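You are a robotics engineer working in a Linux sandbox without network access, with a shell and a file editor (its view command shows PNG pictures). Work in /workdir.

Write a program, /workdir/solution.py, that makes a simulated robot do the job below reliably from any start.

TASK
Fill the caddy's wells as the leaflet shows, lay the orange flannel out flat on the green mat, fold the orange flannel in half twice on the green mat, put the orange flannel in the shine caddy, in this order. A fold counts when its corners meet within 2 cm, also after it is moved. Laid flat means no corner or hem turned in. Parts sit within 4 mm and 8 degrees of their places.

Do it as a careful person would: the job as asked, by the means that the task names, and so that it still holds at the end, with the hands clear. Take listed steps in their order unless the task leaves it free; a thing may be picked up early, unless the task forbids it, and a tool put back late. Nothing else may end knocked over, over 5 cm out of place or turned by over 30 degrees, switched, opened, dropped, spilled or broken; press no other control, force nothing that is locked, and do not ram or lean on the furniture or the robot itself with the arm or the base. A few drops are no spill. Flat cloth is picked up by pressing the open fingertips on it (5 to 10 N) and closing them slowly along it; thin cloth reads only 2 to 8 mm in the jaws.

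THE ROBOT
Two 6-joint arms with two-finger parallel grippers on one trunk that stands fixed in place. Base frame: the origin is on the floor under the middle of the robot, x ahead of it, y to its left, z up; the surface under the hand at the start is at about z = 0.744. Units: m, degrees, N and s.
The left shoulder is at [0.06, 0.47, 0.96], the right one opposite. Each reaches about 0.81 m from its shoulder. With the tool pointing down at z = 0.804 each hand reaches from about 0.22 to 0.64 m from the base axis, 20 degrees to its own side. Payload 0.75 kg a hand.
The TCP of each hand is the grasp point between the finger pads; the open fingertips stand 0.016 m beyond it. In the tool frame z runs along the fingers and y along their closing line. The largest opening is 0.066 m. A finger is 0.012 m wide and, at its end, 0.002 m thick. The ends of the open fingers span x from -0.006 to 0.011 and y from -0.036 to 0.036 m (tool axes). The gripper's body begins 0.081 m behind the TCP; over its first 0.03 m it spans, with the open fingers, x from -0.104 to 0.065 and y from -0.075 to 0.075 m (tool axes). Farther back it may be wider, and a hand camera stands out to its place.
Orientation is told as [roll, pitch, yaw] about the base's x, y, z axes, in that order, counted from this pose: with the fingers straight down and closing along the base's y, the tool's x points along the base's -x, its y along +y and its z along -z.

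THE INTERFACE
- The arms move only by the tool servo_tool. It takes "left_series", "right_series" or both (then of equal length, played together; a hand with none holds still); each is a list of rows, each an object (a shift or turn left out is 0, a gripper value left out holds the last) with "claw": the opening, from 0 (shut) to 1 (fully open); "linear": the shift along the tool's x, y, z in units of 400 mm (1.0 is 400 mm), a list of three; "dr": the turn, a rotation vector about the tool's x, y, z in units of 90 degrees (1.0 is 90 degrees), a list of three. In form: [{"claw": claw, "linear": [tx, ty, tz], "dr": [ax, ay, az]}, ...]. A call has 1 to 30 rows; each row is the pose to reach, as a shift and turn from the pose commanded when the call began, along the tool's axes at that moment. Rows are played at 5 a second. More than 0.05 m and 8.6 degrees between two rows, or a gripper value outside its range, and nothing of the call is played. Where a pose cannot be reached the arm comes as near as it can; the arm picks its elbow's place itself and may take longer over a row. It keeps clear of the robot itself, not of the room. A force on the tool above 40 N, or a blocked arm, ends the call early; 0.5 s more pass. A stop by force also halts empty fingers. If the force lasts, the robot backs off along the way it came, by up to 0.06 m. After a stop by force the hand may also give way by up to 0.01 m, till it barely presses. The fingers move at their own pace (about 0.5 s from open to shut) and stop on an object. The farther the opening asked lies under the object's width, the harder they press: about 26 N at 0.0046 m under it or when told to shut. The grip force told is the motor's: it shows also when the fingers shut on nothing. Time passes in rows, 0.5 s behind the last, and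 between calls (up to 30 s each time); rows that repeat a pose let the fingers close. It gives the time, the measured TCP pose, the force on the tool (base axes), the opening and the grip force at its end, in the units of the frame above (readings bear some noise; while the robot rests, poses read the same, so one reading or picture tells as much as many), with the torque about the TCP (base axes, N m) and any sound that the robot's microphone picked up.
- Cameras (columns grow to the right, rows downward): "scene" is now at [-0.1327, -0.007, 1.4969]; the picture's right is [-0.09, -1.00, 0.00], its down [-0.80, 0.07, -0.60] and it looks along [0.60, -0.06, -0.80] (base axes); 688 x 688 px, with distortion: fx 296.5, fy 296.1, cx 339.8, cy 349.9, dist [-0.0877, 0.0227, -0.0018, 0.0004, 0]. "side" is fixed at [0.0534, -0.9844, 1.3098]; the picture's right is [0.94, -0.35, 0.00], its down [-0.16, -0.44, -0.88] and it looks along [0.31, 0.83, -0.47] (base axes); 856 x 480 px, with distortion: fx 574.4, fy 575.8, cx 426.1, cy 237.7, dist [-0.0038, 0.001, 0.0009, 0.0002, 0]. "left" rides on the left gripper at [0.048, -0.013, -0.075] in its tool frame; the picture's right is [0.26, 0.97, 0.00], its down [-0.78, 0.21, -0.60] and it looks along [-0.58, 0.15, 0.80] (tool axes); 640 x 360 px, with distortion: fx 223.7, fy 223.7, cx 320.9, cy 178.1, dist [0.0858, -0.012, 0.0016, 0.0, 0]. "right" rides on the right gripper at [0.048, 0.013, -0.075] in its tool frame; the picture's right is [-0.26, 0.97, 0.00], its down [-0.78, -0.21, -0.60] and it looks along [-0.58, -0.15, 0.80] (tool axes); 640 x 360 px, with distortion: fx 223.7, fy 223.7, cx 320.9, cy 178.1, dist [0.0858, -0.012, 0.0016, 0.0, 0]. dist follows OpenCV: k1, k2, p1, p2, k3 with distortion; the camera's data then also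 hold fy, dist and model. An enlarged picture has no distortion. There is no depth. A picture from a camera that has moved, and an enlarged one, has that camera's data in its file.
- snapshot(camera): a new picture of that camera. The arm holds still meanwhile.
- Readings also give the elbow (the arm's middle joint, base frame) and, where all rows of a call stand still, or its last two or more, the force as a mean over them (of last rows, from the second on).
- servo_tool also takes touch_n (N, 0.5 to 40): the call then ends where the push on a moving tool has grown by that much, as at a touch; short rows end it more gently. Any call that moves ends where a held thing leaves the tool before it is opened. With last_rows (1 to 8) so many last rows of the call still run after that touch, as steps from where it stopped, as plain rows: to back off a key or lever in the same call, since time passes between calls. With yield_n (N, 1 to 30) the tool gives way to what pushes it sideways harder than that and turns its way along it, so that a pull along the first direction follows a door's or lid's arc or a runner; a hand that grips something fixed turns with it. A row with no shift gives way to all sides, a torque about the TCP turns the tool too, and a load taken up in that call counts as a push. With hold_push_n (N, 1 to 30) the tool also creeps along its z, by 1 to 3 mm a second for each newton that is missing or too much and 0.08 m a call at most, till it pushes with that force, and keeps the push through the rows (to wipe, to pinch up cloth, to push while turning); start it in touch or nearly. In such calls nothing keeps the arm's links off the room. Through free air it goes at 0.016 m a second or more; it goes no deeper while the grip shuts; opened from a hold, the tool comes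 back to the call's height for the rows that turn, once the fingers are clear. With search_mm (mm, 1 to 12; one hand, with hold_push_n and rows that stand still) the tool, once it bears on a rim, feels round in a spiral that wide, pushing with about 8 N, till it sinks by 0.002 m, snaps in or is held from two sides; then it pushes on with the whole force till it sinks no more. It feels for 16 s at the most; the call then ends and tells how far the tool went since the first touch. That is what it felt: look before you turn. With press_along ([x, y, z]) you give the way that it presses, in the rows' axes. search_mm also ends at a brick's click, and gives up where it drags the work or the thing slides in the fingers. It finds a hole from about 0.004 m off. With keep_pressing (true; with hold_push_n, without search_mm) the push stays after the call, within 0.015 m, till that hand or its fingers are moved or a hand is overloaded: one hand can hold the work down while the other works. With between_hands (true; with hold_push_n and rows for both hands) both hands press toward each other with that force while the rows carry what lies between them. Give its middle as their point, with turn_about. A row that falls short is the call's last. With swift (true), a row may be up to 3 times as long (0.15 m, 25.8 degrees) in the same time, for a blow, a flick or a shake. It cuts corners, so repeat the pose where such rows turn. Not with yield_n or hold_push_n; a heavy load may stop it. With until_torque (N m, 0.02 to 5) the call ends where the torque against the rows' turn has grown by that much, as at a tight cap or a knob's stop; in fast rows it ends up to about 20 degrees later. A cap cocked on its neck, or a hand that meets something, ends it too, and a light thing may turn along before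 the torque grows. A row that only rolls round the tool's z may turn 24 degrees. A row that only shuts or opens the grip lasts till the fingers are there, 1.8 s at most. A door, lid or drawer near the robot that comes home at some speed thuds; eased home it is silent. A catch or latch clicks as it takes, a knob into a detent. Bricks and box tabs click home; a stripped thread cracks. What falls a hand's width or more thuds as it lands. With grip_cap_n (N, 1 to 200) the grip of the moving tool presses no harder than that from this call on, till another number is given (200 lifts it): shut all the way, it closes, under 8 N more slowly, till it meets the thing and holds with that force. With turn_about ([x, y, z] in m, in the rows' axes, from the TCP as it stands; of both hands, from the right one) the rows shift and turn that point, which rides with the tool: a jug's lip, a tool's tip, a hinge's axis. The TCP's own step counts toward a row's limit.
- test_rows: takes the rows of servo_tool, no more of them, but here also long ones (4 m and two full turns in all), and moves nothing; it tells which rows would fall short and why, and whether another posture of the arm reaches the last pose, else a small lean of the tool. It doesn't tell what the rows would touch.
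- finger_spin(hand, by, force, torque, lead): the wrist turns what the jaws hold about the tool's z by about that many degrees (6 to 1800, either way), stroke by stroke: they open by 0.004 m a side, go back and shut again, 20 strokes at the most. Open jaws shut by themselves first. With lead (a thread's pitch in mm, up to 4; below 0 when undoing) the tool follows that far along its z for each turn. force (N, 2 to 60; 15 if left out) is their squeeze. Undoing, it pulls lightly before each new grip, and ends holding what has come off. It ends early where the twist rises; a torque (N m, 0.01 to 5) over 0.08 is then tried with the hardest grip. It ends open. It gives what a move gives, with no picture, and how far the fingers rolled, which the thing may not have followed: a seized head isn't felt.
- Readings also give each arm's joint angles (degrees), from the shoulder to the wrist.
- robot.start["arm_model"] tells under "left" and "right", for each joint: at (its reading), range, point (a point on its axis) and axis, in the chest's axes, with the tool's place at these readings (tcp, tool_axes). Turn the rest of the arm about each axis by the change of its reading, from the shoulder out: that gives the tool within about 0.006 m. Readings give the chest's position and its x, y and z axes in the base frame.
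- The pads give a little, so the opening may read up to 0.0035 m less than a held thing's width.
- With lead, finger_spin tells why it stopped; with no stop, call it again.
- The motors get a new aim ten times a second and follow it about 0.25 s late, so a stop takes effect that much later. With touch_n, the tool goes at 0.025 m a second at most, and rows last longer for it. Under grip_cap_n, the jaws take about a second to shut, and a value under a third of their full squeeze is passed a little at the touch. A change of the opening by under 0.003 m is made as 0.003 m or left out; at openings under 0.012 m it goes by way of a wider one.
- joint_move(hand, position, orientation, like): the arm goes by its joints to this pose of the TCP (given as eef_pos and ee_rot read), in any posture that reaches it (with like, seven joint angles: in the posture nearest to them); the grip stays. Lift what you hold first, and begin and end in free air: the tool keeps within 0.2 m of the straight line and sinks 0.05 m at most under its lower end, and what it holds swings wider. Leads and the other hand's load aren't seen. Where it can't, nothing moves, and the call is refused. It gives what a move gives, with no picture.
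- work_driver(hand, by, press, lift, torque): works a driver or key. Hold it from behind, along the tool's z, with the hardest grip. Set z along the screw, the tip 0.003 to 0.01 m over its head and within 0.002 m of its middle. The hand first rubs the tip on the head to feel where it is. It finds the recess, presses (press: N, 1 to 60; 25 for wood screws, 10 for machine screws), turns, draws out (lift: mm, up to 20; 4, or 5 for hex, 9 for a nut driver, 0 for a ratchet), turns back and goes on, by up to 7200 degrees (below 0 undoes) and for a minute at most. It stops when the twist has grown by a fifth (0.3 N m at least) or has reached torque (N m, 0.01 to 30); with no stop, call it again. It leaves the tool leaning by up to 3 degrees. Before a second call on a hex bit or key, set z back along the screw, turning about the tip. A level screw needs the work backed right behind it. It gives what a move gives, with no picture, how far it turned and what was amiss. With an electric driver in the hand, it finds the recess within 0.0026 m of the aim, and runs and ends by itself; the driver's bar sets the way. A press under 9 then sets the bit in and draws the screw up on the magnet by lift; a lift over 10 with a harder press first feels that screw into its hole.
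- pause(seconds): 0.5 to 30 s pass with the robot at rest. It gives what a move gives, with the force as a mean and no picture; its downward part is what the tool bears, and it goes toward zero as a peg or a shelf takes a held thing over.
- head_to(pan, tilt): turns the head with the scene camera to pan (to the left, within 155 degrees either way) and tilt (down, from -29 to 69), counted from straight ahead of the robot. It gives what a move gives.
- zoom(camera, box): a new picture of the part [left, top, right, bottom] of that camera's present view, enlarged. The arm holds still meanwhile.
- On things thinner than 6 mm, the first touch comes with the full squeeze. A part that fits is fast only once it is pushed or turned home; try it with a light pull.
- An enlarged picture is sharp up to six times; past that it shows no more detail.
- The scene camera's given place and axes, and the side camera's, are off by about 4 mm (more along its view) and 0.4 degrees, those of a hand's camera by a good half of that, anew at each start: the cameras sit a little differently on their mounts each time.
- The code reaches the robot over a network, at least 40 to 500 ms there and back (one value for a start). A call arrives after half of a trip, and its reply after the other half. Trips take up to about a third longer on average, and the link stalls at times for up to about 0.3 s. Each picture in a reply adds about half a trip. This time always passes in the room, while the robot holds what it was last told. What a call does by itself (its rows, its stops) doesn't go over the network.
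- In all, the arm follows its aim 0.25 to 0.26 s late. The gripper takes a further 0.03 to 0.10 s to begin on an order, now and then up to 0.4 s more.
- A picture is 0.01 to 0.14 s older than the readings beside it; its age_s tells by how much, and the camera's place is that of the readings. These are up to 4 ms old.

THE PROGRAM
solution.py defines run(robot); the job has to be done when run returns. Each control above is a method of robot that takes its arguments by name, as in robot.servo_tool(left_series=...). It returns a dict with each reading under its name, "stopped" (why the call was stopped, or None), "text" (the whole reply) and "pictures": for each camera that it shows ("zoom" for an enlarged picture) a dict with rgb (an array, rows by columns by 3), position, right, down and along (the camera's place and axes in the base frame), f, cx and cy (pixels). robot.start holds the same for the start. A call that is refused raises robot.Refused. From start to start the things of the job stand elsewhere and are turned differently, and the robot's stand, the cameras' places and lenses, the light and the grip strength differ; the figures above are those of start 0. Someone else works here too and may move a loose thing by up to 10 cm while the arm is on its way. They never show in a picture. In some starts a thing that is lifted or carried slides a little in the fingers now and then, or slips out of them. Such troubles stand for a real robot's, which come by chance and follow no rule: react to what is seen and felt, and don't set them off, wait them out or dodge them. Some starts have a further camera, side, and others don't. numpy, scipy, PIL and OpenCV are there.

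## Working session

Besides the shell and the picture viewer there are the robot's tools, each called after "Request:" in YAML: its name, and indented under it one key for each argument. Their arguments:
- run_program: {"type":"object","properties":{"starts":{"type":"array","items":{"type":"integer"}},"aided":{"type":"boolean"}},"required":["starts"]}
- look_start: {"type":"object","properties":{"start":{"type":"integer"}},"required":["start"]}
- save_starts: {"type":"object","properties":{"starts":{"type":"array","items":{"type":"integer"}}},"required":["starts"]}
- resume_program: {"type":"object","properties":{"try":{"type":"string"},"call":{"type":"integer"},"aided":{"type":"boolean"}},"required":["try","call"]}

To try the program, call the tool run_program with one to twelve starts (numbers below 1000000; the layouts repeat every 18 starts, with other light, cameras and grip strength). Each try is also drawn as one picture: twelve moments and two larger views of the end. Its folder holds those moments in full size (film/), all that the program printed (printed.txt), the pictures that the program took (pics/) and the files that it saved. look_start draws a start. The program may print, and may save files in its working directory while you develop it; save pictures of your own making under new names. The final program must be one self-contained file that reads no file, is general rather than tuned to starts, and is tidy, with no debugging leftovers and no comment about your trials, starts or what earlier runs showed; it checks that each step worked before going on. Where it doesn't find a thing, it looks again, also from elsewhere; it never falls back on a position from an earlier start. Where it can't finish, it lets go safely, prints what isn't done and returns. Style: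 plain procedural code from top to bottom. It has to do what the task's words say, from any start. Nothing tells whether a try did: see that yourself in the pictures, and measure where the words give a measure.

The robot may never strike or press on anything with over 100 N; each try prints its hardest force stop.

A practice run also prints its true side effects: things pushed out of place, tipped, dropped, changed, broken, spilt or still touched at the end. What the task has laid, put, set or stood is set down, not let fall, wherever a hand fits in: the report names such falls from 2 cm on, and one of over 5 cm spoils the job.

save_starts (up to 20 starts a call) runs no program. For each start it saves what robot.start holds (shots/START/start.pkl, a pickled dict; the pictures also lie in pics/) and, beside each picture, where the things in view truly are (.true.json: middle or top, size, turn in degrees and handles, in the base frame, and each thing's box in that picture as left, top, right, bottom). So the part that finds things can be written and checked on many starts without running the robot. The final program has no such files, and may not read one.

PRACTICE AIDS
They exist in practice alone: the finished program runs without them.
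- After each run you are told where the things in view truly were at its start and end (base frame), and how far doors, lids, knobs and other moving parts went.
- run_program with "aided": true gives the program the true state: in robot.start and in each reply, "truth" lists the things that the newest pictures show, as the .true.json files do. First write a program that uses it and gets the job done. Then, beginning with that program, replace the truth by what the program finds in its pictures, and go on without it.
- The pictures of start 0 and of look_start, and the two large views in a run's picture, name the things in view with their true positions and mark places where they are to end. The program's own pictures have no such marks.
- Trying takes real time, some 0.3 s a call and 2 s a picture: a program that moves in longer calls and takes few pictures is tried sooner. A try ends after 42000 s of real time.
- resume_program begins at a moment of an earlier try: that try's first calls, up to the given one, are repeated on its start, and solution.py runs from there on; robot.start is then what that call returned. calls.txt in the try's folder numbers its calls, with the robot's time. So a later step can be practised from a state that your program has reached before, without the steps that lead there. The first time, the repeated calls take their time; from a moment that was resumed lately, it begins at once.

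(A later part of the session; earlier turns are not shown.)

```bash
cd /workdir && cat dev/25_hands.py dev/35_flannel.py dev/40_cloth.py
```

```text
# ---------------------------------------------------------------- placing the fingertips

FINGERTIP = np.array([0.003, 0.0, TIP])  # midway between the ends of the fingers, in tool axes
# Points that enclose the gripper's body, the housing on its front and the camera on its back, in tool axes.
HAND_HULL = np.array([[x, y, z] for x in (-0.035, 0.035) for y in (-0.075, 0.075) for z in (-0.075, -0.15)]
                     + [[x, y, z] for x, z in ((-0.104, -0.081), (-0.13, -0.11), (-0.11, -0.15), (0.068, -0.06))
                        for y in (-0.028, 0.028)])


def tips_at(point, axes):
    return point - axes @ FINGERTIP, axes


def tips_of(hand):
    position, axes = hand_pose(hand)
    return position + axes @ FINGERTIP


def shifted(pose, shift):
    return pose[0] + shift, pose[1]


def level(vector):
    return unit(at_height(vector, 0.0))


def other(hand):
    return HANDS[hand == "left"]


def surface_at(points):
    """The points on the bench, the mat or the caddy under or over these."""
    points = np.array(points, float)
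    in_caddy = to_frame(state["caddy"], points)[..., :2]
    on_mat = np.all(np.abs(to_frame(state["mat"], points)[..., :2]) < MAT_HALF + 0.01, -1)
    points[..., 2] = np.where(np.all(np.abs(in_caddy) < CADDY_HALF, -1),
                              np.where(in_caddy[..., 0] < DECK_BACK, DECK_Z, TRAY_Z), np.where(on_mat, MAT_Z, BENCH_Z))
    return points


def is_free(hand, position, axes, width=0.05):
    """Whether a pose is within reach, with a little to spare, and clear of bench, robot's stand and leaflet."""
    if not within_reach(hand, position + 0.012 * outward(hand, position) - 0.01 * UP, axes):
        return False
    fingers = [[x * (0.008 + 0.3 * rise), y * (width / 2 + 0.004 + 0.55 * rise), TIP - rise]
               for rise in np.arange(0.036, 0.08, 0.006) for x in (1, -1) for y in (1, -1)]
    shape = np.r_[HAND_HULL, fingers]
    aim = motor_aim(hand, readings_for(hand, position, axes), 0.0)
    hull = position + shape @ axes.T
    both = np.r_[hull, aim[0] + shape @ aim[1].T]
    beyond = to_frame(state["mat"], hull)[:, 0] - MAT_HALF - 0.5 * (hull[:, 2] - BENCH_Z)
    return bool(hull[:, 2].min() > MAT_Z + 0.006 and not np.any((both[:, 0] < PLATFORM_X) & (both[:, 2] < PLATFORM_Z + 0.005))
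                and not np.any((beyond > 0) & (hull[:, 2] < 1.03) & (hull[:, 1] < state["mat"][1] + 0.13)))


def leaning(hand, point, facing, toward, leans, tilt=np.zeros(3)):
    """The first free pose with the fingertips at a point, among those that lean toward a direction by these degrees."""
    for lean in leans:
        pose = tips_at(point, tool_axes(facing, np.radians(lean * toward + tilt)))
        if is_free(hand, *pose):
            return pose
    return None


def carrying(hand, point, facing, tilt=np.zeros(3), least=0):
    """A free pose with the fingertips at a point, or as near it as there is one, leaning no more than it must."""
    home = at_height(SHOULDER[hand] + 0.35 * heading(-0.7 * SIDE[hand]), max(point[2], 0.9))
    for share in np.linspace(0, 1, 41):
        place = point + share * (home - point)
        pose = (leaning(hand, place, facing, outward(hand, place), range(least, 75, 2), tilt)
                or leaning(hand, place, facing, -heading(0), range(3, 31, 3), tilt))
        if pose is not None:
            return pose
    raise Trouble("a place is out of reach")


def apart(poses):
    """Whether the two hands are clear of each other in these poses."""
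    hulls = [poses[hand][0] + HAND_HULL @ poses[hand][1].T for hand in HANDS]
    return any((hulls[0] @ heading(angle)).min() > (hulls[1] @ heading(angle)).max() for angle in np.arange(0, 3.2, 0.2))


def go(poses, shift=np.zeros(3), **options):
    return follow({hand: [shifted(pose, shift)] for hand, pose in poses.items()}, **options)


def goals(hands):
    return {hand: state["goal"][hand] for hand in hands}


def approach(poses, height=0.07):
    """Brings hands from where they are to a height over their poses, keeping well above the bench."""
    paths = {}
    for hand, pose in poses.items():
        above = shifted(pose, height * UP)
        on_way = blend(hand, state["goal"][hand], above, 0.6, True)
        paths[hand] = [(at_height(on_way[0], max(on_way[0][2], 0.93)), on_way[1]), above]
    follow(paths, step=0.045, swing=True)


def push_down(hands, push):
    """The options of a call in which the hands press straight down."""
    down = np.zeros(3)
    for hand in hands:
        high, low = (pose_of(hand, readings_for(hand, *shifted(state["goal"][hand], z * UP))) for z in (0.0, -0.01))
        down += unit(low[0] - high[0]) @ state["aim"][hand][1]
    return {"hold_push_n": push, "press_along": unit(down).tolist()}


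def pitched(facing, pitch):
    return tool_axes(facing, pitch * heading(facing))


def facing_of(hand):
    return attitude(state["goal"][hand][1])[0]


def held_point(hand):
    position, axes = state["goal"][hand]
    return position + axes @ FINGERTIP


# ---------------------------------------------------------------- seeing the flannel

FLANNEL = 0.27  # the length of its sides
FIRST_STRIPE = 0.06  # how far from a corner the first red stripe crosses each hem
CLOTH_Z = 0.745
CELL = 0.001


def map_flannel(view, low, high, cell=CELL):
    """Maps of the flannel from above, or None. Its warmth is about 1.3 where it faces the camera, less on folds."""
    grid = level_grid(low, high, cell, CLOTH_Z)
    red, green, blue = np.moveaxis(sample(log_colours(view, 0.6), project(view, grid)), -1, 0)
    warmth = np.where(red > 0, red - blue - state["bench"][0] + state["bench"][2], 0)
    over_caddy = np.all(np.abs(to_frame(state["caddy"], grid)[..., :2] - [0.008, -0.008]) < CADDY_HALF + 0.012 + cell, -1)
    cores = patches(opened(warmth > 0.9, 3), 0.0004 / cell ** 2)
    near = cv2.distanceTransform(np.uint8(~np.any(cores, 0)), cv2.DIST_L2, 3) * cell < 0.012 if cores else False
    found = patches(near & (warmth > np.where(over_caddy, 0.9, 0.4)), 0.008 / cell ** 2)
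    if not found:
        return None
    redness = red - green - 0.39 * warmth
    return {"grid": grid, "warmth": warmth, "stripes": redness - np.median(redness[found[0]]), "mask": filled(found[0])}


def outline_of(flannel):
    """The outline as evenly spaced points, anticlockwise from above."""
    rows = max(cv2.findContours(flannel["mask"].astype(np.uint8), cv2.RETR_EXTERNAL, cv2.CHAIN_APPROX_NONE)[0], key=len)
    points = gaussian_filter1d(flannel["grid"][rows[:, 0, 1], rows[:, 0, 0]], 0.8, axis=0, mode="wrap")
    if cv2.contourArea(points[:, :2].astype(np.float32), True) < 0:
        points = points[::-1]
    points = np.r_[points, points[:1]]
    run = np.r_[0, np.cumsum(np.linalg.norm(np.diff(points, axis=0), axis=1))]
    return np.stack([np.interp(np.arange(0, run[-1], CELL), run, points[:, k]) for k in range(3)], -1)


def mapped(flannel, name, points):
    """Values of one of the flannel's maps at points."""
    cells = (np.asarray(points) - flannel["grid"][0, 0])[..., 1::-1] / CELL
    return sample(flannel[name].astype(np.float32), cells)


def fit_line(points):
    """The middle and direction of points along a line, and how far they stray from it."""
    middle = points.mean(0)
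    _, spreads, directions = np.linalg.svd(points - middle, full_matrices=False)
    return middle, directions[0] * np.sign(directions[0] @ (points[-1] - points[0])), spreads[1] / len(points) ** 0.5


def first_stripe(flannel, leg, side):
    """How far along a stretch of the outline the first stripe meets it."""
    inward = side * np.cross(UP, leg[8:] - leg[:-8]) / (8 * CELL)
    redness = np.mean([mapped(flannel, "stripes", leg[4:-4] + inset * inward) for inset in (0.003, 0.005, 0.007)], 0)
    hits = np.flatnonzero((redness > 0.07) & (redness == maximum_filter1d(redness, 9)))
    return (hits[0] + 4) * CELL if len(hits) else math.inf


def find_tips(flannel):
    """The points where the outline juts out, each with its two legs and how much it looks like a flat corner."""
    outline = flannel["outline"]
    bends = sum(np.arctan2(np.cross(outline - np.roll(outline, span, 0), np.roll(outline, -span, 0) - outline)[:, 2],
                           ((outline - np.roll(outline, span, 0)) * (np.roll(outline, -span, 0) - outline)).sum(1))
                for span in (4, 10, 20)) / 3
    tips = []
    for index in np.flatnonzero((bends == maximum_filter1d(bends, 41, mode="wrap")) & (bends > 0.5)):
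        around = np.roll(outline, -index, 0)
        legs = [around[:85], np.r_[around[:1], around[:-85:-1]]]
        lines = [fit_line(leg[3:40]) for leg in legs]
        inward = unit(np.cross(UP, lines[0][1] - lines[1][1]))
        angle = math.acos(np.clip(lines[0][1] @ lines[1][1], -1, 1))
        fan = np.array([around[0] + reach * turn(UP * angle * share) @ inward
                        for reach in np.arange(0.008, 0.04, 0.003) for share in np.linspace(-0.3, 0.3, 7)])
        marks = {"angle": angle, "stray": max(line[2] for line in lines), "spread": mapped(flannel, "warmth", fan).std(),
                 "first": first_stripe(flannel, legs[0], 1), "second": first_stripe(flannel, legs[1], -1)}
        stripes = np.mean([1 / (1 + ((marks[k] - FIRST_STRIPE) / 0.012) ** 2) if marks[k] < 1 else 0.25
                           for k in ("first", "second")])
        shape = 1 / (1 + (((angle - math.pi / 2) / 0.3) ** 2 + (marks["stray"] / 0.001) ** 2
                          + (marks["spread"] / 0.08) ** 2) / 4)
        half = np.clip(angle, 1.4, 2.0) / 2
        tips.append({"point": around[0], "inward": inward, "legs": [turn(UP * sign * half) @ inward for sign in (-1, 1)],
                     "corner": stripes ** 2 * (0.5 + 0.5 * shape) * 0.8 + 0.2 * shape, "marks": marks})
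    return tips


def fit_box(outline):
    """The corners where the four straight sides of an outline meet: far left, near left, near right, far right."""
    yaw = wrapped(math.radians(cv2.minAreaRect(outline[:, :2].astype(np.float32))[2]), math.pi / 2)
    local = to_frame((0, 0, yaw), outline)
    low, high = local.min(0), local.max(0)
    sides = []
    for axis, bound in ((0, high), (1, high), (0, low), (1, low)):
        share = (local[:, 1 - axis] - low[1 - axis]) / (high - low)[1 - axis]
        side = outline[(np.abs(local[:, axis] - bound[axis]) < 0.4 * (high - low)[axis]) & (np.abs(share - 0.5) < 0.36)]
        if len(side) < 10:
            return from_frame((0, 0, yaw), [[high[0], high[1], CLOTH_Z], [low[0], high[1], CLOTH_Z],
                                            [low[0], low[1], CLOTH_Z], [high[0], low[1], CLOTH_Z]])
        dx, dy, x, y = cv2.fitLine(side[:, :2].astype(np.float32) / CELL, cv2.DIST_HUBER, 0, 0.01, 0.01).ravel()
        sides.append(np.cross([x * CELL, y * CELL, 1.0], [dx, dy, 0.0]))
    meets = np.cross(sides, np.roll(sides, -1, 0))
    return np.c_[meets[:, :2] / meets[:, 2:], [CLOTH_Z] * 4]


def describe(flannel):
    flannel["outline"] = outline_of(flannel)
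    flannel["middle"] = flannel["grid"][flannel["mask"]].mean(0)
    flannel["area"] = flannel["mask"].sum() * CELL ** 2
    flannel["tips"] = find_tips(flannel)
    flannel["box"] = box = fit_box(flannel["outline"])
    flannel["sides"] = np.linalg.norm(box - np.roll(box, 1, 0), axis=1)
    flannel["gaps"] = np.linalg.norm(flannel["outline"] - box[:, None], axis=2).min(1)
    return flannel


def look_at_flannel():
    """Finds the flannel in a wide view and maps it from an enlarged one. The hands must be out of the way."""
    for attempt in range(3):
        view = scene_view()
        state["bench"] = bench_seen(view)
        rough = map_flannel(view, BENCH_LOW, BENCH_HIGH, 0.003)
        if rough is not None:
            points = rough["grid"][rough["mask"]]
            low, high = points.min(0) - 0.025, points.max(0) + 0.025
            flannel = map_flannel(scene_zoom(corners_of(np.r_[(low + high)[:2] / 2, 0], (high - low) / 2, CLOTH_Z)),
                                  low, high)
            if flannel is not None:
                return describe(flannel)
    raise Trouble("the flannel was not found")


# ---------------------------------------------------------------- handling cloth

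PINCH_WIDTH = 0.045
LAYER = 0.0018  # what each layer of a pinched ridge reads in the jaws


def pressing(hand, point, facing, pitch=0):
    """A free pose with both fingertips on the surface at a point, pitched about as asked, or None."""
    return leaning(hand, surface_at(point), facing, heading(facing),
                   sorted(range(-44, 45, 2), key=lambda lean: abs(lean - pitch)))


def layers(hand):
    return opening(hand) / LAYER


def holding(hands):
    return all(opening(hand) > 0.001 for hand in hands)


def slide_jaws(shifts, width, **options):
    """Brings the jaws slowly to a width, while each hand moves by its shift.

    The rows also sway a little, so that they keep their pace."""
    ends = {hand: state["aim"][hand][0] + shift for hand, shift in shifts.items()}
    for _ in range(4):
        rows = 2 * math.ceil(max(abs(opening(hand) - width) for hand in shifts) / 0.011 + 1e-6)
        aims = {}
        for hand in shifts:
            position, axes = state["aim"][hand]
            rest = at_height(ends[hand] - position, 0.0) * np.any(shifts[hand])
            aims[hand] = [(position + rest * row / rows + 0.0006 * min(row, rows + 1.5 - row) * axes[:, 0], axes)
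                          for row in range(1, rows + 1)]
        if not play(aims, {hand: claw_ramp(hand, width, rows) for hand in shifts}, **options)["stopped"]:
            break


def in_place(hands):
    return {hand: np.zeros(3) for hand in hands}


def rise(poses, height):
    """Lifts the hands off the surface that they pressed on."""
    go(poses, height * UP, step=0.012)
    for hand in poses:
        reset_aim(hand)


def pinch(poses, push=5.0, width=PINCH_WIDTH, height=0.03, shifts=None):
    """From above their poses, presses the open fingertips on the cloth, closes them along it and lifts a little."""
    shifts = shifts or in_place(poses)
    go(poses, 0.02 * UP, step=0.02, jaws=width)
    settle(poses, 0.0015, 2)
    go(poses, step=0.007)
    play({hand: [state["aim"][hand]] * 3 for hand in poses}, **push_down(poses, push))
    peek(poses, "push")
    slide_jaws(shifts, 0.0, **push_down(poses, push))
    set_jaws({hand: 0.0 for hand in poses})
    peek(poses, "shut")
    rise({hand: shifted(pose, shifts[hand]) for hand, pose in poses.items()}, height)
    peek(poses, "up")
    return holding(poses)


def unpinch(poses, width=PINCH_WIDTH, shifts=None):
    """Puts pinched ridges down and smooths them out by opening the jaws along the cloth."""
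    shifts = shifts or in_place(poses)
    go(poses, step=0.008)
    peek(poses, "down")
    slide_jaws(shifts, min(width + 0.008, FULL_OPENING), **push_down(poses, 5.0))
    peek(poses, "opened")
    rise({hand: shifted(pose, shifts[hand]) for hand, pose in poses.items()}, 0.04)
```

```bash
cd /workdir && cat dev/50_flatten.py dev/60_fold.py dev/dbg.py
```

```text
# ---------------------------------------------------------------- laying the flannel flat

DIAGONAL = FLANNEL * math.sqrt(2)
BEAK = 0.034  # how far inside a corner it is pinched, across its diagonal
BEAK_WIDTH = 0.04
LEFT = np.array([0.0, 1.0, 0.0])


def work_place():
    """The frame on the mat where the flannel is laid: as near the middle between the arms as the mat allows."""
    wanted = to_frame(state["mat"], [0.37, 0.0, 0.0])
    return np.r_[from_frame(state["mat"], np.clip(wanted, -0.025, 0.025))[:2], state["mat"][2]]


def lane():
    """A point between the arms, clear of the caddy and of the bench's edge."""
    return np.array([max(state["mat"][0] - 0.08, 0.34), max(state["mat"][1] + 0.01, 0.0), MAT_Z])


def is_flat(flannel):
    return flannel["gaps"].max() < 0.009 and flannel["sides"].min() > 0.955 * FLANNEL and flannel["area"] > 0.95 * FLANNEL ** 2


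def lies_on_mat(flannel):
    return np.abs(to_frame(state["mat"], flannel["box"])[:, :2]).max() < MAT_HALF


def tip_grip(hand, tip, depth=BEAK, slants=(0, 15, -15, 30, -30, 45, -45, 60, -60)):
    """A pose that raises a ridge along the middle of a tip, or as nearly along it as the arm allows, or None."""
    point = tip["point"] + depth * tip["inward"]
    if np.all(np.abs(to_frame(state["caddy"], point)[:2]) < CADDY_HALF + 0.03):
        return None
    for slant, pitch in itertools.product(slants, (0, 12, 24)):
        facing = bearing(tip["inward"]) + math.radians(slant)
        pose = pressing(hand, point, facing, pitch) if abs(wrapped(facing - bearing(outward(hand, point)))) < 2.6 else None
        if pose is not None and apart({hand: pose, other(hand): state["goal"][other(hand)]}):
            return pose
    return None


def take(hand, tip, pose):
    """Pinches a tip, moving inward as the jaws gather the cloth. False if they stay empty."""
    approach({hand: pose})
    state["slant"][hand] = wrapped(facing_of(hand) - bearing(tip["inward"]))
    return pinch({hand: pose}, width=BEAK_WIDTH, shifts={hand: STYLE["gather"] * tip["inward"]})


def put_down(hands):
    """Stands the hands on the bench where they are and smooths out the tips that they hold."""
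    for pitch in (0, 12, 24):
        poses = {hand: pressing(hand, held_point(hand), facing_of(hand), pitch)
                 or tips_at(surface_at(held_point(hand)), state["goal"][hand][1]) for hand in hands}
        if apart({**goals(HANDS), **poses}):
            break
    unpinch(poses, BEAK_WIDTH, {hand: -STYLE["ungather"] * heading(facing_of(hand) - state["slant"][hand]) for hand in hands})
    park(hands)


def trail(hand, end):
    """Lifts the held flannel till it hangs free and trails it to the left, so that a corner lies farthest behind."""
    point, start = held_point(hand), np.array([end[0], max(end[1] - 0.55, state["mat"][1] - 0.13), 0.0])
    facing = -math.pi / 2 + state["slant"][hand] if hand == "left" else math.pi / 2
    rolls = [wrapped(angle - bearing(outward(hand, place))) for angle, place in ((facing_of(hand), point), (facing, start))]
    path = []
    for share, z in ((0.0, 0.86), (0.1, 1.0), (0.3, 1.12), (0.6, 1.13), (1.0, 1.11)):
        place = at_height(point + share * (start - point), z)
        path.append(carrying(hand, place, bearing(outward(hand, place)) + rolls[0] + share * (rolls[1] - rolls[0])))
    follow({hand: path}, step=0.035)
    peek([hand], "hang")
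    follow({hand: [carrying(hand, at_height(start + share * (end - start), MAT_Z + height), facing)
                   for share, height in ((0.3, 0.3), (0.58, 0.23), (0.82, 0.11), (0.93, 0.035), (1.0, 0.012))]}, step=0.025)
    peek([hand], "laid")
    return holding([hand])


def side_by_side(middle, across, span, turns):
    """Poses of both hands, span apart on a line with a bearing, each turned from it by its own angle."""
    for least in range(0, 50, 6):
        poses = {hand: carrying(hand, middle + SIDE[hand] * span / 2 * heading(across), across + turns[hand], least=least)
                 for hand in HANDS}
        if apart(poses):
            break
    return poses


def follow_both(poses, step):
    follow({hand: [pair[hand] for pair in poses] for hand in HANDS}, step=step)


def stretch():
    """Lifts what both hands hold and draws it taut. Gives the span, and the hands' turns from the line between them."""
    middle, line = (held_point("left") + held_point("right")) / 2, held_point("left") - held_point("right")
    span, across, high = np.linalg.norm(line), bearing(line), at_height(lane(), 1.03)
    turns = {hand: facing_of(hand) - across for hand in HANDS}
    follow_both([side_by_side(middle + np.array([share, share, rise]) * (high - middle),
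                              across + share * wrapped(math.pi / 2 - across), span - 0.01, turns)
                 for share, rise in ((0.0, 0.2), (0.1, 0.6), (0.4, 0.95), (0.7, 1.0), (1.0, 1.0))], 0.03)
    for span in np.arange(span + 0.005, DIAGONAL, 0.015):
        go(side_by_side(high, math.pi / 2, span, turns))
        reached = np.linalg.norm(tips_of("left") - tips_of("right"))
        log("STRETCH %.3f %.3f" % (span, reached), [opening(hand) for hand in HANDS])
        if reached < span - 0.01 or not holding(HANDS):
            break
    peek(HANDS, "hang")
    return reached, turns


def spread(end, way, length, span, turns):
    """Lays down what hangs this long from both hands, which go forward (way 1) or back (-1) and finish about end."""
    ahead = way * heading(state["mat"][2])
    follow_both([side_by_side(end - short * ahead + height * UP, state["mat"][2] + math.pi / 2, span, turns)
                 for short, height in ((length + 0.08, length + 0.03), (length, length - 0.015), (0.07, 0.055),
                                       (0.025, 0.022), (0.0, 0.012))], 0.02)
    peek(HANDS, "laid")
    return holding(HANDS)


def next_corner(point, tip):
    """How likely a tip is the corner next to the one that is pinched at a point."""
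    line = at_height(point - tip["point"], 0.0)
    angle = abs(wrapped(bearing(line) - bearing(tip["inward"])))
    return (tip["corner"] + 0.02) / (1 + ((np.linalg.norm(line) - 0.242) / 0.025) ** 4 + ((angle - 0.72) / 0.35) ** 4)


def first_tip(flannel):
    """The tip for the left hand to begin with, its grip, and whether the right hand can then take the next corner."""
    options = []
    for tip in flannel["tips"]:
        pose = tip_grip("left", tip)
        if pose is not None:
            point = tip["point"] + BEAK * tip["inward"]
            partner = max([next_corner(point, second) for second in flannel["tips"]
                           if unit(point - second["point"])[1] > 0.35 and tip_grip("right", second)], default=0.0)
            paired = min(partner, tip["corner"]) > 0.18
            options.append((tip["corner"] + paired * (1 + partner) + np.linalg.norm(tip["point"] - flannel["middle"]),
                            tip, pose, paired))
    return max(options, key=lambda option: option[0], default=(0, None, None, False))[1:]


def second_tip(flannel, least):
    """The tip for the right hand and its grip: the next corner if it shows this well, else the farthest tip."""
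    point = held_point("left")
    options = [(tip, tip_grip("right", tip)) for tip in flannel["tips"] if tip["point"][1] < point[1] - 0.06]
    return max([option for option in options if option[1] is not None], default=(None, None), key=lambda option: (
        max(next_corner(point, option[0]), least), np.linalg.norm(option[0]["point"] - point) + 0.03 * option[0]["corner"]))


def drag_over(hand, flannel, point):
    """Takes the reachable tip that is farthest from a point and trails the flannel by it."""
    for tip in sorted(flannel["tips"], key=lambda tip: -np.linalg.norm(tip["point"] - point) - 0.03 * tip["corner"]):
        pose = tip_grip(hand, tip)
        if pose is not None:
            return take(hand, tip, pose) and trail(hand, at_height(lane(), 0.0) * [1, 0, 0] + (0.33 if hand == "left" else 0.15) * LEFT)
    return False


def open_out(flannel):
    """Gets two neighbouring corners into the hands and spreads the flannel by them.

    Where none show, a trailed flannel gives opposite corners, and spread by these it lies as a triangle."""
    tip, pose, paired = first_tip(flannel)
    log("FIRST", None if tip is None else (tip["point"], tip["corner"]), paired)
    if tip is None:
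        drag_over("right", flannel, np.array([0.4, -1.0, 0.0]))
        return
    end = np.array([lane()[0], 0.33 + 0.4 * lane()[1], 0.0])
    if not take("left", tip, pose) or not (paired or trail("left", end)):
        return
    if not paired and tip["corner"] < 0.4:
        put_down(["left"])
        if not drag_over("left", seen("look drag")[0], end):
            return
    for least in (0.0 if paired else 0.3, 0.0):
        tip, pose = second_tip(seen("look held")[0], least)
        log("SECOND", None if tip is None else (tip["point"], tip["corner"], next_corner(held_point("left"), tip)))
        if tip is None or not take("right", tip, pose):
            return
        way = np.sign(np.cross(tip["inward"], held_point("right") - held_point("left"))[2])
        span, turns = stretch()
        if not holding(HANDS):
            return
        if span < 0.255:
            spread(from_frame(work_place(), [way * 0.097, 0.0, MAT_Z]), way, FLANNEL - 0.03, span, turns)
            return
        if not spread(lane() + [0.09, 0.0, 0.0], 1, DIAGONAL / 2, span, turns):
            return
        put_down(["right"])


def release():
    """Lays down whatever the hands hold and clears them away."""
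    held = [hand for hand in HANDS if holding([hand]) and opening(hand) < 0.015]
    if len(held) == 1 and held_point(held[0])[2] > MAT_Z + 0.06:
        park([other(held[0])])
        trail(held[0], np.array([lane()[0], 0.33 if held[0] == "left" else 0.15, 0.0]))
    if held:
        put_down(held)
    park(HANDS)


def lay_flat():
    state["slant"] = {hand: 0.0 for hand in HANDS}
    for count in range(STYLE["rounds"]):
        flannel = seen("look round%d" % count)[0]
        if is_flat(flannel) and not STYLE.get("again"):
            return flannel
        open_out(flannel)
        release()
    return seen("look last")[0]


# ---------------------------------------------------------------- folding

def on_mat(x, y, low, high):
    """The point nearest to x and y from which cloth, stretching from low to high along the mat's axes, lies on it."""
    local = np.clip(to_frame(state["mat"], [x, y, MAT_Z])[:2], 0.012 - MAT_HALF - np.array(low),
                    MAT_HALF - 0.012 - np.array(high))
    return from_frame(state["mat"], np.r_[local, MAT_Z])


def lay_doubled(end):
    """Lifts the ridge that both hands hold till the flannel hangs doubled, and lays it down with the fold at end.

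    The hands come toward the robot and tip the hanging halves backward, so that no hem gets turned under."""
    middle, line = (held_point("left") + held_point("right")) / 2, held_point("left") - held_point("right")
    span, first = np.linalg.norm(line[:2]), bearing(line)
    grips = {hand: attitude(turn(-UP * first) @ state["goal"][hand][1]) for hand in HANDS}
    ahead, last = heading(state["mat"][2]), state["mat"][2] + math.pi / 2

    def poses_at(point, across, tilt):
        return {hand: carrying(hand, point + SIDE[hand] * span / 2 * heading(across), across + facing,
                               turn(UP * across) @ np.degrees(lean) + tilt * heading(across - math.pi / 2))
                for hand, (facing, lean) in grips.items()}

    drag, tilt = STYLE["drag"], STYLE["tilt"]
    start = end + (0.18 + drag) * ahead + 0.155 * UP
    follow_both([poses_at(at_height(middle + share * (start - middle), start[2]), first + share * wrapped(last - first),
                          share * tilt) for share in np.linspace(0, 1, 5)], 0.02)
    peek(HANDS, "hang")
    follow_both([poses_at(end + short * ahead + height * UP, last, tilt) for short, height in
                 ((0.1 + drag, 0.11), (0.04 + drag, 0.06), (drag, 0.03), (0.0, 0.012))], 0.016)
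    peek(HANDS, "laid")
    held = holding(HANDS)
    set_jaws({hand: 0.02 for hand in HANDS}, 3)
    poses = goals(HANDS)
    follow_both([{hand: shifted(poses[hand], -back * ahead + up * UP) for hand in HANDS}
                 for back, up in ((0.022, 0.012), (0.03, 0.09))], 0.012)
    return held


def first_fold(flannel):
    """Lifts the flat flannel by both ends of its middle line and lays it down doubled, the fold toward the robot."""
    box = flannel["box"]
    ends = {"left": (box[0] + box[1]) / 2, "right": (box[2] + box[3]) / 2}
    across = level(ends["left"] - ends["right"])
    poses = {hand: pressing(hand, ends[hand] - 0.024 * SIDE[hand] * across, bearing(-SIDE[hand] * across), 14)
             for hand in HANDS}
    approach(poses)
    return pinch(poses, STYLE["push"]) and lay_doubled(on_mat(0.33, -0.03, (0, -FLANNEL / 2), (FLANNEL / 2, FLANNEL / 2)))


def second_fold(flannel):
    """Raises a ridge of both layers across the doubled flannel, lifts it by both ends and lays it down."""
    box = flannel["box"]
    closed, hems = surface_at((box[1] + box[2]) / 2), surface_at((box[0] + box[3]) / 2)
    ahead, span = unit(hems - closed), np.linalg.norm(hems - closed)
    poses = [{"right": pressing("right", closed + reach * span * ahead, bearing(ahead))} for reach in STYLE["walk"]]
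    approach(poses[0])
    pinch(poses[0], STYLE["push"], height=0.035)
    go(poses[0], 0.006 * UP, step=0.012)
    slide_jaws(in_place(["right"]), PINCH_WIDTH)
    go(poses[0], 0.025 * UP)
    pinch(poses[1], STYLE["push"], height=0.015)
    clamp = {"left": carrying("left", closed + 0.02 * ahead + 0.005 * UP, bearing(ahead), 32 * ahead)}
    set_jaws({"left": 0.04})
    approach({"left": shifted(clamp["left"], -0.04 * ahead)}, 0.05)
    go(clamp, 0.015 * UP - 0.01 * ahead, step=0.015)
    settle(["left"], 0.0015, 2)
    go(clamp, step=0.008)
    peek(["left"], "push")
    slide_jaws(in_place(["left"]), 0.0)
    set_jaws({"left": 0.0})
    peek(["left"], "up")
    return lay_doubled(on_mat(0.33, -0.02, (0, -FLANNEL / 4), (FLANNEL / 2, FLANNEL / 4)))


import pickle, time, copy, base64, zlib
CALLS = []
VIEWS = []
MARKS = {}
BASE = [0]
_command = command
def command(name, **arguments):
    try:
        reply = _command(name, **arguments)
    except state["robot"].Refused as e:
        log("REFUSED", name, str(e)[:200]); raise
    if reply.get("truth"):
        state.setdefault("truth", {}).update({t["name"]: t for t in reply["truth"]})
    CALLS.append((name, arguments, {k: v for k, v in reply.items() if k not in ("pictures",)}))
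    if reply.get("stopped"): log("STOPPED", name, str(reply["stopped"])[:150])
    return reply
def _keep(f):
    def g(*a, **k):
        v = f(*a, **k); VIEWS.append((len(CALLS), dict({k: x for k, x in v.items() if k != "rgb"}, truth=dict(state.get("truth", {}))))); return v
    return g
hand_view, scene_zoom, scene_view = _keep(hand_view), _keep(scene_zoom), _keep(scene_view)
def log(*a):
    with np.printoptions(precision=4, suppress=True, linewidth=250), open("log.txt", "a") as f:
        print(BASE[0] + len(CALLS), "t%.0f" % state["readings"]["clock"], *a, file=f)
def thing(name):
    return state.get("truth", {}).get(name) or [t for t in state["robot"].start["truth"] if t["name"] == name][0]
def show(hand, tag=""):
    p, R = hand_pose(hand); g, G = state["goal"][hand]; r = state["readings"]
    log(tag, hand, p, "miss", np.round((p - g) * 1000, 1), np.round(np.degrees(turn_between(G, R)), 1), "F", r[hand + "_wrist_force"], "w", r[hand + "_grip_width"], r[hand + "_finger_force"])
def _plain():
    s = {k: v for k, v in state.items() if k not in ("robot", "lens", "readings")}
    s["lens"] = dict({k: v for k, v in state["lens"].items() if k not in ("rgb", "colours")}, shape=state["lens"]["rgb"].shape)
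    s["readings"] = {k: v for k, v in state["readings"].items() if k not in ("pictures", "text", "truth")}
    return copy.deepcopy(s)
def mark(name):
    MARKS[name] = (BASE[0] + len(CALLS), _plain()); log("MARK", name); dump()
def restore(robot):
    n, s = pickle.loads(zlib.decompress(base64.b64decode(SAVED)))
    BASE[0] = n; state.update(s); state["robot"] = robot
    state["lens"]["rgb"] = np.zeros(state["lens"]["shape"], np.uint8)
    log("RESTORED", robot.start.get("clock"))
def dump():
    pickle.dump((CALLS, VIEWS, _plain()), open("log.pkl", "wb")); pickle.dump(MARKS, open("marks.pkl", "wb"))
def guarded(f):
    def run(robot):
        try:
            f(robot)
        except Exception:
            import traceback
            log(traceback.format_exc()); print(traceback.format_exc()[-400:])
        dump()
    return run
def prepare(robot):
    begin(robot)
    key = tuple(round(float(v), 2) for v in (state["lens"]["f"], state["lens"]["cx"]))
    known = [v for k, v in pickle.loads(zlib.decompress(base64.b64decode(CACHE))).items() if k[-2:] == key]
    park(HANDS)
    if known:
        state.update(known[0])
        for hand in HANDS: state["goal"][hand] = hand_pose(hand)
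        log("cached calibration")
    else:
        survey()
        for hand in HANDS:
            calibrate(hand); park([hand])
        mark("calibrated")
def cloth(tag=""):
    t = thing("orange flannel"); c = np.array(t["own_corners"])
    log("CLOTH", tag, t["lies_open"], t["own_corners"], "top", t["top_z"], "sides", np.linalg.norm(c - np.roll(c, 1, 0), axis=1))
    return c + np.r_[state["mat"][:2] - thing("green mat")["top"][:2], 0]
def look(tag, centre=None, r=0.22):
    m = state["mat"] if centre is None else centre
    scene_zoom(corners_of([m[0], m[1], 0], (r, r), MAT_Z if centre is None else centre[2]))
    return cloth(tag)
STYLE = {"walk": (0.32, 0.87), "push": 6, "stow": 0.045, "pitch": 10, "drag": 0.05, "tilt": 30, "gather": 0.015, "ungather": 0.025, "rounds": 4}
PEEK = set()
def pairs(c): return np.round(1000 * np.sort([np.linalg.norm(a - b) for i, a in enumerate(c) for b in c[:i]]))
def seen(tag):
    f = look_at_flannel(); VIEWS[-1][1]["tag"] = tag
    c = cloth("%s area %.3f sides %s gaps %s" % (tag, f["area"] / FLANNEL ** 2, np.round(f["sides"] * 1000), np.round(f["gaps"] * 1000))); mark(tag)
    log("PAIRS", pairs(c))
    return f, c
def peek(hands, tag):
    for hand in hands:
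        if tag in ("push", "shut", "up", "laid", "opened", "swept"):
            r = state["readings"]; g = state["goal"][hand]
            log("  ", tag, hand, tips_of(hand), "miss", np.round((hand_pose(hand)[0] - g[0]) * 1000, 1), "lean %.0f" % math.degrees(math.acos(min(-g[1][2, 2], 1))), "Fz", r[hand + "_wrist_force"][2], "w", r[hand + "_grip_width"], r[hand + "_finger_force"])
        if tag in PEEK and tag not in ("hang", "laid"): hand_view(hand, (140, 30, 500, 270)); VIEWS[-1][1]["tag"] = "s " + tag + " " + hand
    if tag in PEEK and tag in ("hang", "laid"):
        m = np.mean([tips_of(h) for h in hands], 0); m[2] = (m[2] + MAT_Z) / 2
        scene_zoom(corners_of([m[0], m[1], 0], (0.2, 0.2), m[2])); VIEWS[-1][1]["tag"] = "look " + tag; cloth(tag)
```

```bash
cd /workdir && cat dev/e20.py dev/e21.py dev/e22.py dev/build.sh dev/resume.py dev/cl.sh dev/lg.sh dev/seq.py dev/both.sh; sed -n '/def stow/,$p' dev/old_fold.py
```

```text
@guarded
def run(robot):
    prepare(robot)
    fill_wells()
    mark("filled")
    f, c = seen("look")
    PEEK.update(["hang"])
    open_out(f)
    f, c = seen("look square")

@guarded
def run(robot):
    restore(robot)
    STYLE["again"] = True
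    PEEK.update(["up", "down", "opened"])
    lay_flat()

@guarded
def run(robot):
    restore(robot)
    f, c = seen("look")
    PEEK.update(["up", "hang", "laid"])
    first_fold(f); park(HANDS)
    f, c = seen("look fold1")
    second_fold(f); park(HANDS)
    f, c = seen("look fold2")
#!/bin/bash
# build.sh exp.py -> dev build with logging; build.sh -> final
cd /workdir
if [ -n "$1" ]; then cat dev/[1-8][0-9]_*.py dev/dbg.py "$@" > solution.py; else cat dev/[1-9][0-9]_*.py > solution.py; fi
python3 -m py_compile solution.py && wc -l solution.py; date
import sys, pickle, base64, zlib
m = pickle.load(open(sys.argv[1] + '/marks.pkl', 'rb'))[sys.argv[2]]
open('/workdir/dev/_state.py', 'w').write('\nSAVED = %r\n' % base64.b64encode(zlib.compress(pickle.dumps(m))))
print('call', m[0], 'clock', m[1]['readings']['clock'])
#!/bin/bash
# cl.sh run [grep -v pattern] : compact cloth log
mkdir -p /tmp/l; if grep -q "MARK filled" $1/log.txt; then sed -n '/MARK filled/,$p' $1/log.txt > /tmp/l/log.txt; else cp $1/log.txt /tmp/l/log.txt; fi
dev/lg.sh /tmp/l 400 | grep -v -E "${2:-PAIRS| push | shut | down | opened }" | sed -E 's/ top 0.*//; s/array//g; s/\[\[.*\]\]//; s/miss .*lean/lean/' | cut -c1-${3:-150}
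#!/bin/bash
# lg.sh run : compact log
sed -E 's/np\.(int64|float64)//g; s/([0-9]\.[0-9]{4})[0-9]+/\1/g; s/  +/ /g; s/\[ /[/g' $1/log.txt | grep -v MARK | cut -c1-${2:-170}
# seq.py size runs... : one row per run with the top views of each look
exec(open('dev/tips.py').read().split("if __name__")[0])
size=int(sys.argv[1]); rows=[]
for run in sys.argv[2:]:
    calls,views,st=load_run(run); state.update(st); ims=[]
    off=np.r_[st['mat'][:2]-truth_of(num(run))['green mat']['top'][:2],0]
    for v in views:
        if not v.get('tag','').startswith(('look','fold')) or 'hang' in v['tag']: continue
        t=v['truth']['orange flannel']; m=np.array(t['centre']); f=map_flannel(v,m-.25,m+.25)
        if f is None: ims.append(np.zeros((size,size,3),np.uint8)); continue
        describe(f); f['true']=np.array(t['own_corners'])+off; f['view']=v; f['open']=t['lies_open']; ims.append(draw(f,size))
    rows.append(ims)
n=max(len(r) for r in rows)
saveim('pics/m.png',np.vstack([np.hstack(r+[np.zeros((size,size,3),np.uint8)]*(n-len(r))) for r in rows]))
#!/bin/bash
# both.sh run : looks on top, hand snaps below
cd /workdir; r=${1:-$(ls -d runs/* | tail -1)}
python3 dev/peeks.py ${2:-7} $((1680/${2:-7})) look $r; cp pics/m.png pics/m1.png; python3 dev/peeks.py 7 240 "s " $r; python3 -c "
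from PIL import Image; import numpy as np
a,b=[np.array(Image.open('pics/'+n)) for n in ('m1.png','m.png')]; w=min(a.shape[1],b.shape[1]); Image.fromarray(np.vstack([a[:,:w],b[:,:w]])).save('pics/m.png')"; cut -c1-220 $r/log.txt | grep -v MARK | sed -E 's/ top 0.*//'
def stow(flannel):
    """Pinches all layers of the folded flannel, carries it level and sets it down in the caddy's tray."""
    box = flannel["box"]
    ends = {"left": (box[0] + box[1]) / 2, "right": (box[2] + box[3]) / 2}
    closed, hems = ends[other(far_hand())], ends[far_hand()]
    spot = closed + STYLE["stow"] * unit(hems - closed)
    facing = bearing(ends["left"] - ends["right"])
    poses = {"right": pressing("right", spot, facing)}
    approach(poses)
    pinch(poses, 8.0)
    offset = turn(UP * (state["caddy"][2] + math.pi / 2 - facing)) @ (spot - box.mean(0))
    target = tips_at(from_frame(state["caddy"], [0.04, 0.0, TRAY_Z]) + offset, tool_axes(state["caddy"][2] + math.pi / 2))
    follow({"right": [shifted(poses["right"], 0.13 * UP), shifted(target, 0.13 * UP)]}, step=0.02)
    peek(["right"], "hang")
    unpinch({"right": target})
    go(goals(["right"]), 0.1 * UP)
```

```bash
cd /workdir && cat dev/sim.py; cat dev/t33.py | head -40; dev/cl.sh runs/035_start12 "XXXX" 190 | head -40
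```

```text
# kinematic dry run of the cloth code on recorded flannels
exec(open('dev/tips.py').read().split("if __name__")[0])
import time
STYLE = {"depth": 0.028, "depth2": 0.025, "rise": 0.002, "apex": 0.8}
def log(*a): pass
def peek(*a): pass
TRACE=[]
def play(aims, claws=None, **o):
    for h,p in aims.items():
        for pose in p:
            q=joints_of(h,*pose); TRACE.append((h,q,pose))
        state['aim'][h]=p[-1]
    return {'stopped':None}
def hand_pose(h): return state['goal'][h]
def opening(h): return 0.002
def reset_aim(h): pass
def take_stock(h): pass
for run in sys.argv[1:]:
    for f in flannels(run):
        park(HANDS); TRACE.clear(); t=time.time()
        pair=best_pair(f); t1=time.time()-t
        if pair is None or abs(f['middle'][1]-state['mat'][1])>.2: drag_out(f); w='drag'
        else: spread(pair); w='spread'
        park(HANDS)
        out=[]
        for h in HANDS:
            q=np.array([x[1] for x in TRACE if x[0]==h]); out.append((np.degrees(np.abs(np.diff(q,axis=0)).max(0)).round(),np.degrees(q[:,5].min()).round(),np.degrees(q[:,5].max()).round(), int(((q<JOINT_LOW-.06)|(q>JOINT_HIGH+.06)).any(1).sum())))
        print(run[-7:],w,'%.1f %.1f'%(t1,time.time()-t),len(TRACE),out, f['sides'].round(3), f['gaps'].round(3))
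exec(open('/workdir/dev/load.py').read())
def log(*a): pass
part=PARTS[3]; cases=[]
for run in ('028_start24','028_start14','028_start35','031_start12'):
    calls, views, st = load_run('runs/'+run); state.update(st); done=set()
    t0=truth_of(num(run)); off=np.r_[st['mat'][:2]-t0['green mat']['top'][:2],0]
    for v in views:
        wide='dist' in v and np.any(v['dist'])
        if wide: state['bench']=bench_seen(v)
        if wide and 'hand' not in v: continue
        t=v['truth'].get(part['name'])
        if not t or 5<t['tilt']<80 or t['centre'][2]<.5: continue
        c=np.array(t['centre'])+off; p=project(v,c); h,w=v['rgb'].shape[:2]; d=np.linalg.norm(c-v['position'])
        if not(40<p[0]<w-40 and 40<p[1]<h-40) or ('hand' in v and (d>.25 or t['tilt']<5 and (np.linalg.norm((v['tool'][0]-c)[:2])>.03 or v['opening']<2*part['radius']+.005))): continue
        key=(tuple(np.round(c,2)),tuple(np.round(p/40)))
        if key in done: continue
        done.add(key)
        if t['tilt']<5: sc,pl,ax=spot_part(v,part,around(at_height(c,c[2]-part['height']/2),0.012,0.003))
        else: sc,pl,ax=spot_part(v,part,surface_at(around(c,0.02,0.003)),LYING)
        cases.append((v,dict(state),pl,ax))
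def ev():
    r=[]
    for v,st,pl,ax in cases:
        state.update(st); r.append((ax[2],spot_part(v,part,around(pl,0.003,0.003),[ax])[0]))
    r=np.array(r); return 'up %.3f %.3f lying %.3f %.3f'%(r[r[:,0]>0,1].mean(),r[r[:,0]>0,1].min(),r[r[:,0]==0,1].mean(),r[r[:,0]==0,1].min())
for cap in (.0112,.0116):
  for top in (.0735,.0745):
    for sh,rims in (((.057,.061,.0145),[.061]),((.056,.061,.0135),[.0615]),((.057,.061,.0145),[.058]),((.057,.061,.0145),[]),((.055,.061,.012),[.0615])):
        part['profile']=([.001,.003,sh[0],sh[1],.0615,top],[.016,.0165,.0165,sh[2],cap,cap]); part['rims']=[.001]+rims+[top]
        print(cap,top,sh,rims,ev())
388 t678 RESTORED 678.6
390 t678 CLOTH look area 1.035 sides [272. 273. 277. 273.] gaps [1. 3. 1. 0.] 0.98 
390 t678 PAIRS [271. 272. 275. 275. 385. 388.]
395 t690 push left [0.3699 0.0529 0.7484] lean 14 Fz 8.7 w 0.0452 0.4
395 t690 push right [0.3704 -0.1673 0.749 ] lean 14 Fz 8.5 w 0.0449 0.7
397 t700 shut left [0.3706 0.0507 0.7482] lean 14 Fz 7.8 w 0.0026 6.2
397 t700 shut right [0.3718 -0.1665 0.7487] lean 14 Fz 8.9 w 0.0087 32.8
400 t703 up left [0.3691 0.0537 0.7766] lean 14 Fz -5.1 w 0.0024 5.8
401 t703 up right [0.3711 -0.1687 0.7775] lean 14 Fz -4.9 w 0.0087 32.6
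404 t708 CLOTH hang 0.1 
405 t713 laid left [0.3287 0.066 0.757 ] lean 33 Fz -5.8 w 0.0024 6.1
405 t713 laid right [0.3296 -0.1631 0.7546] lean 33 Fz 3.7 w 0.0087 32.7
406 t713 CLOTH laid 0.5 
411 t729 CLOTH look fold1 area 0.527 sides [283. 135. 281. 136.] gaps [2. 5. 2. 7.] 0.52 
411 t729 PAIRS [9. 16. 265. 272. 276. 283.]
417 t740 push right [0.3645 -0.0511 0.7484] lean 0 Fz 9.1 w 0.0452 0.4
419 t749 shut right [0.3655 -0.0498 0.7484] lean 0 Fz 8.8 w 0.0024 6.9
421 t751 up right [0.3656 -0.0491 0.7804] lean 0 Fz -4.7 w 0.0024 6.7
429 t762 push right [0.4413 -0.0495 0.7486] lean 0 Fz 9.5 w 0.0447 0.1
431 t767 shut right [0.441 -0.0486 0.7485] lean 0 Fz 8.8 w 0.0034 32.9
433 t769 up right [0.4377 -0.0524 0.7574] lean 0 Fz -6.0 w 0.0032 32.9
439 t780 push left [0.3404 -0.0502 0.7505] lean 32 Fz 3.2 w 0.0394 0.0
441 t790 up left [0.3414 -0.0523 0.7504] lean 32 Fz 3.3 w 0.0032 33.4
444 t796 CLOTH hang 0.1 
445 t799 laid left [0.4395 0.03 0.8233] lean 44 Fz 3.2 w 0.0031 32.8
445 t799 laid right [0.4424 -0.0673 0.8245] lean 36 Fz -3.0 w 0.0032 33.1
446 t799 CLOTH laid 0.17 
452 t815 CLOTH look fold2 area 0.293 sides [144. 154. 139. 147.] gaps [9. 4. 7. 1.] 0.28 
452 t815 PAIRS [9. 9. 14. 18. 19. 25.]
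```

```bash
cd /workdir && cat dev/load.py | head -30; grep -n "^[A-Z_, ]* = " dev/20_survey.py dev/30_parts.py | cut -c1-190; grep -n "^def " dev/20_survey.py dev/30_parts.py | cut -c1-120
```

```text
import glob, pickle, json, os, sys
for _f in sorted(glob.glob('/workdir/dev/[1-8][0-9]_*.py')): exec(compile(open(_f).read(), _f, 'exec'))
from PIL import Image
np.set_printoptions(precision=4, suppress=True, linewidth=220)
def saveim(p, a): Image.fromarray(np.clip(a, 0, 255).astype(np.uint8)).save(p)
def load_run(run):
    """calls, views (with rgb, 'call', 'file'), state"""
    calls, views, st = pickle.load(open(run + '/log.pkl', 'rb'))
    fs = [f for f in sorted(glob.glob(run + '/pics/*.png'), key=lambda f: int(os.path.basename(f).split('_')[0])) if not os.path.basename(f).startswith('000')]
    out = []; fs = fs[len(fs) - len(views):]
    for (k, v), f in zip(views, fs):
        v = dict(v); v['rgb'] = np.array(Image.open(f).convert('RGB')); v['call'] = k; v['file'] = f; v.pop('colours', None); out.append(v)
    assert len(fs) == len(views), (len(fs), len(views))
    return calls, out, st
def truth_of(start):
    return {t['name']: t for t in json.load(open(f'/workdir/shots/{start % 18}/pics/000_scene.true.json'))['things']}
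def num(run): return int(run.rstrip('/').split('start')[-1])
def tool_view(v):
    return placed(v, v['mount'][0], v['mount'][1])
def replay_aims(calls):
    """commanded pose per hand after each call (valid while no stops)"""
    aim={}; out=[]
    for name,args,rep in calls:
        if name=='joint_move':
            aim[args['hand']]=(np.array(args['position']),Rotation.from_euler('xyz',args['orientation'],degrees=True).as_matrix()@FINGERS_DOWN)
        if name=='servo_tool':
            for h in HANDS:
                if h+'_series' in args and h in aim:
                    r=args[h+'_series'][-1]; p,R=aim[h]
                    aim[h]=(p+R@np.array(r.get('linear',[0,0,0]))*.4, R@turn(np.array(r.get('dr',[0,0,0]))*math.pi/2))
dev/20_survey.py:4:BENCH_Z, MAT_Z, TRAY_Z, DECK_Z, WALL_Z = 0.740, 0.744, 0.746, 0.759, 0.770
dev/20_survey.py:5:MAT_HALF = 0.18
dev/20_survey.py:6:CADDY_HALF = np.array([0.1475, 0.125])
dev/20_survey.py:7:DECK_BACK = -0.06  # where the deck with the wells meets the tray, along the caddy
dev/20_survey.py:8:WELLS = np.array([[-0.1025, 0.083], [-0.1025, 0.020], [-0.1025, -0.037], [-0.1025, -0.095]])
dev/20_survey.py:9:WELL_RADII = np.array([0.029, 0.015, 0.023, 0.0175])
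dev/20_survey.py:10:BENCH_LOW, BENCH_HIGH = (0.17, -0.75), (0.85, 0.80)  # the part of the bench that is searched
dev/20_survey.py:110:FINGER = np.array([[0.0095, -0.0015, 0.017], [-0.003, -0.0015, 0.017], [0.0095, 0.004, 0.017], [0.019, 0.026, -0.030],
dev/20_survey.py:275:LOOKOUTS = {
dev/20_survey.py:296:TIP_OUTLINES = ([(0.0028, 0.0454), (0.0074, 0.0333), (0.0073, 0.0319), (-0.0025, 0.0317), (-0.0161, 0.0363)],
dev/20_survey.py:322:ERROR_SPREAD = np.r_[[0.03] * 6, 1e-4, 0.01, 0.01, 0.03, 0.03, 0.03, [1e-4] * 3, [0.004] * 3, [0.004] * 3, [0.001] * 3,
dev/30_parts.py:6:RED, WOOD, GREY = ((1, -1, 0), 0.4, 3.0), ((1, 0, -1), 0.25, 1.15), ((1, 0, -1), -0.4, 0.2)
dev/30_parts.py:7:BLACK, PALE, WARM = ((1, 1, 1), -9.0, -1.0), ((1, 1, 1), -0.3, 9.0), ((1, 0, -1), 0.3, 2.0)
dev/30_parts.py:11:PARTS = [
dev/30_parts.py:25:LYING = [heading(angle) for angle in np.radians(np.arange(0, 360, 12))]
dev/30_parts.py:215:CLEAR_Z = BENCH_Z + 0.1  # over the tallest part
dev/30_parts.py:216:PITCHES = np.radians([0, -8, 8, -16, 16, 24, 32])
dev/20_survey.py:13:def log_colours(view, blur=0.8):
dev/20_survey.py:17:def patches(mask, smallest):
dev/20_survey.py:24:def opened(mask, size):
dev/20_survey.py:29:def filled(mask):
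dev/20_survey.py:34:def bench_colour(colours):
dev/20_survey.py:41:def bench_seen(view):
dev/20_survey.py:47:def spot_mat(view):
dev/20_survey.py:64:def spot_caddy(view, mat):
dev/20_survey.py:84:def box_outline(view, frame, half, top, count):
dev/20_survey.py:98:def ring(radius, count):
dev/20_survey.py:103:def well_outlines(numbers):
dev/20_survey.py:115:def free_of_fingers(view):
dev/20_survey.py:126:def find_edges(view, points, normals, reach, strength, free, tangents=None):
dev/20_survey.py:150:def edge_misses(view, points, pixels, normals):
dev/20_survey.py:154:def mat_edges(view, frame, reach, free):
dev/20_survey.py:176:def hidden_before(view, z=BENCH_Z):
dev/20_survey.py:183:def well_to_wood(inner, outer):
dev/20_survey.py:187:def caddy_edges(view, frame, reach, free, wells):
dev/20_survey.py:204:def corners_of(frame, half, z):
dev/20_survey.py:208:def survey():
dev/20_survey.py:224:def fit_survey(views, mat, caddy):
dev/20_survey.py:246:def fit_caddy(view, frame, wells):
dev/20_survey.py:258:def find_caddy(wells):
dev/20_survey.py:284:def lookout(hand, x, y, z, facing, lean):
dev/20_survey.py:300:def tip_edges(view, reach):
dev/20_survey.py:326:def fit_arm(views):
dev/20_survey.py:352:def calibrate(hand):
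dev/30_parts.py:28:def girth(part, z):
dev/30_parts.py:32:def outline_marks(part, eye):
dev/30_parts.py:52:def edge_field(view, blur):
dev/30_parts.py:61:def foot_of(part, place, axis):
dev/30_parts.py:66:def coloured(view, points, colour):
dev/30_parts.py:73:def match_part(view, part, feet, axis, cell):
dev/30_parts.py:97:def around(place, reach, cell):
dev/30_parts.py:101:def fanned(axis, degrees):
dev/30_parts.py:105:def spot_part(view, part, places, axes=(UP,)):
dev/30_parts.py:121:def bench_views():
dev/30_parts.py:137:def find_part(number):
dev/30_parts.py:165:def close_look(hand, part, place, axis):
dev/30_parts.py:174:def held_foot(view, part, foot):
dev/30_parts.py:183:def well_place(number):
dev/30_parts.py:187:def well_seen(view, number, foot):
dev/30_parts.py:204:def look_at_wells():
dev/30_parts.py:219:def open_width(part):
dev/30_parts.py:223:def holds(hand):
dev/30_parts.py:227:def hand_room(pose, width, things):
dev/30_parts.py:239:def best_grip(hand, part, place, things, pitches):
dev/30_parts.py:251:def over(hand, point, axes):
dev/30_parts.py:260:def withdraw(hand, part):
dev/30_parts.py:267:def grip_point(part, place, axis, axes):
dev/30_parts.py:273:def pick(hand, part, place, axis, axes):
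dev/30_parts.py:299:def carry(hand, foot, points, axes, step=0.018):
dev/30_parts.py:307:def lift(hand, foot, end, things):
dev/30_parts.py:319:def stand_on_mat(hand, part, foot, spot, axes, things):
dev/30_parts.py:330:def stand_up(part, place, axis, spot, things):
dev/30_parts.py:357:def insert(number, foot, axes, things):
dev/30_parts.py:387:def fill_well(number):
dev/30_parts.py:423:def fill_wells():
```

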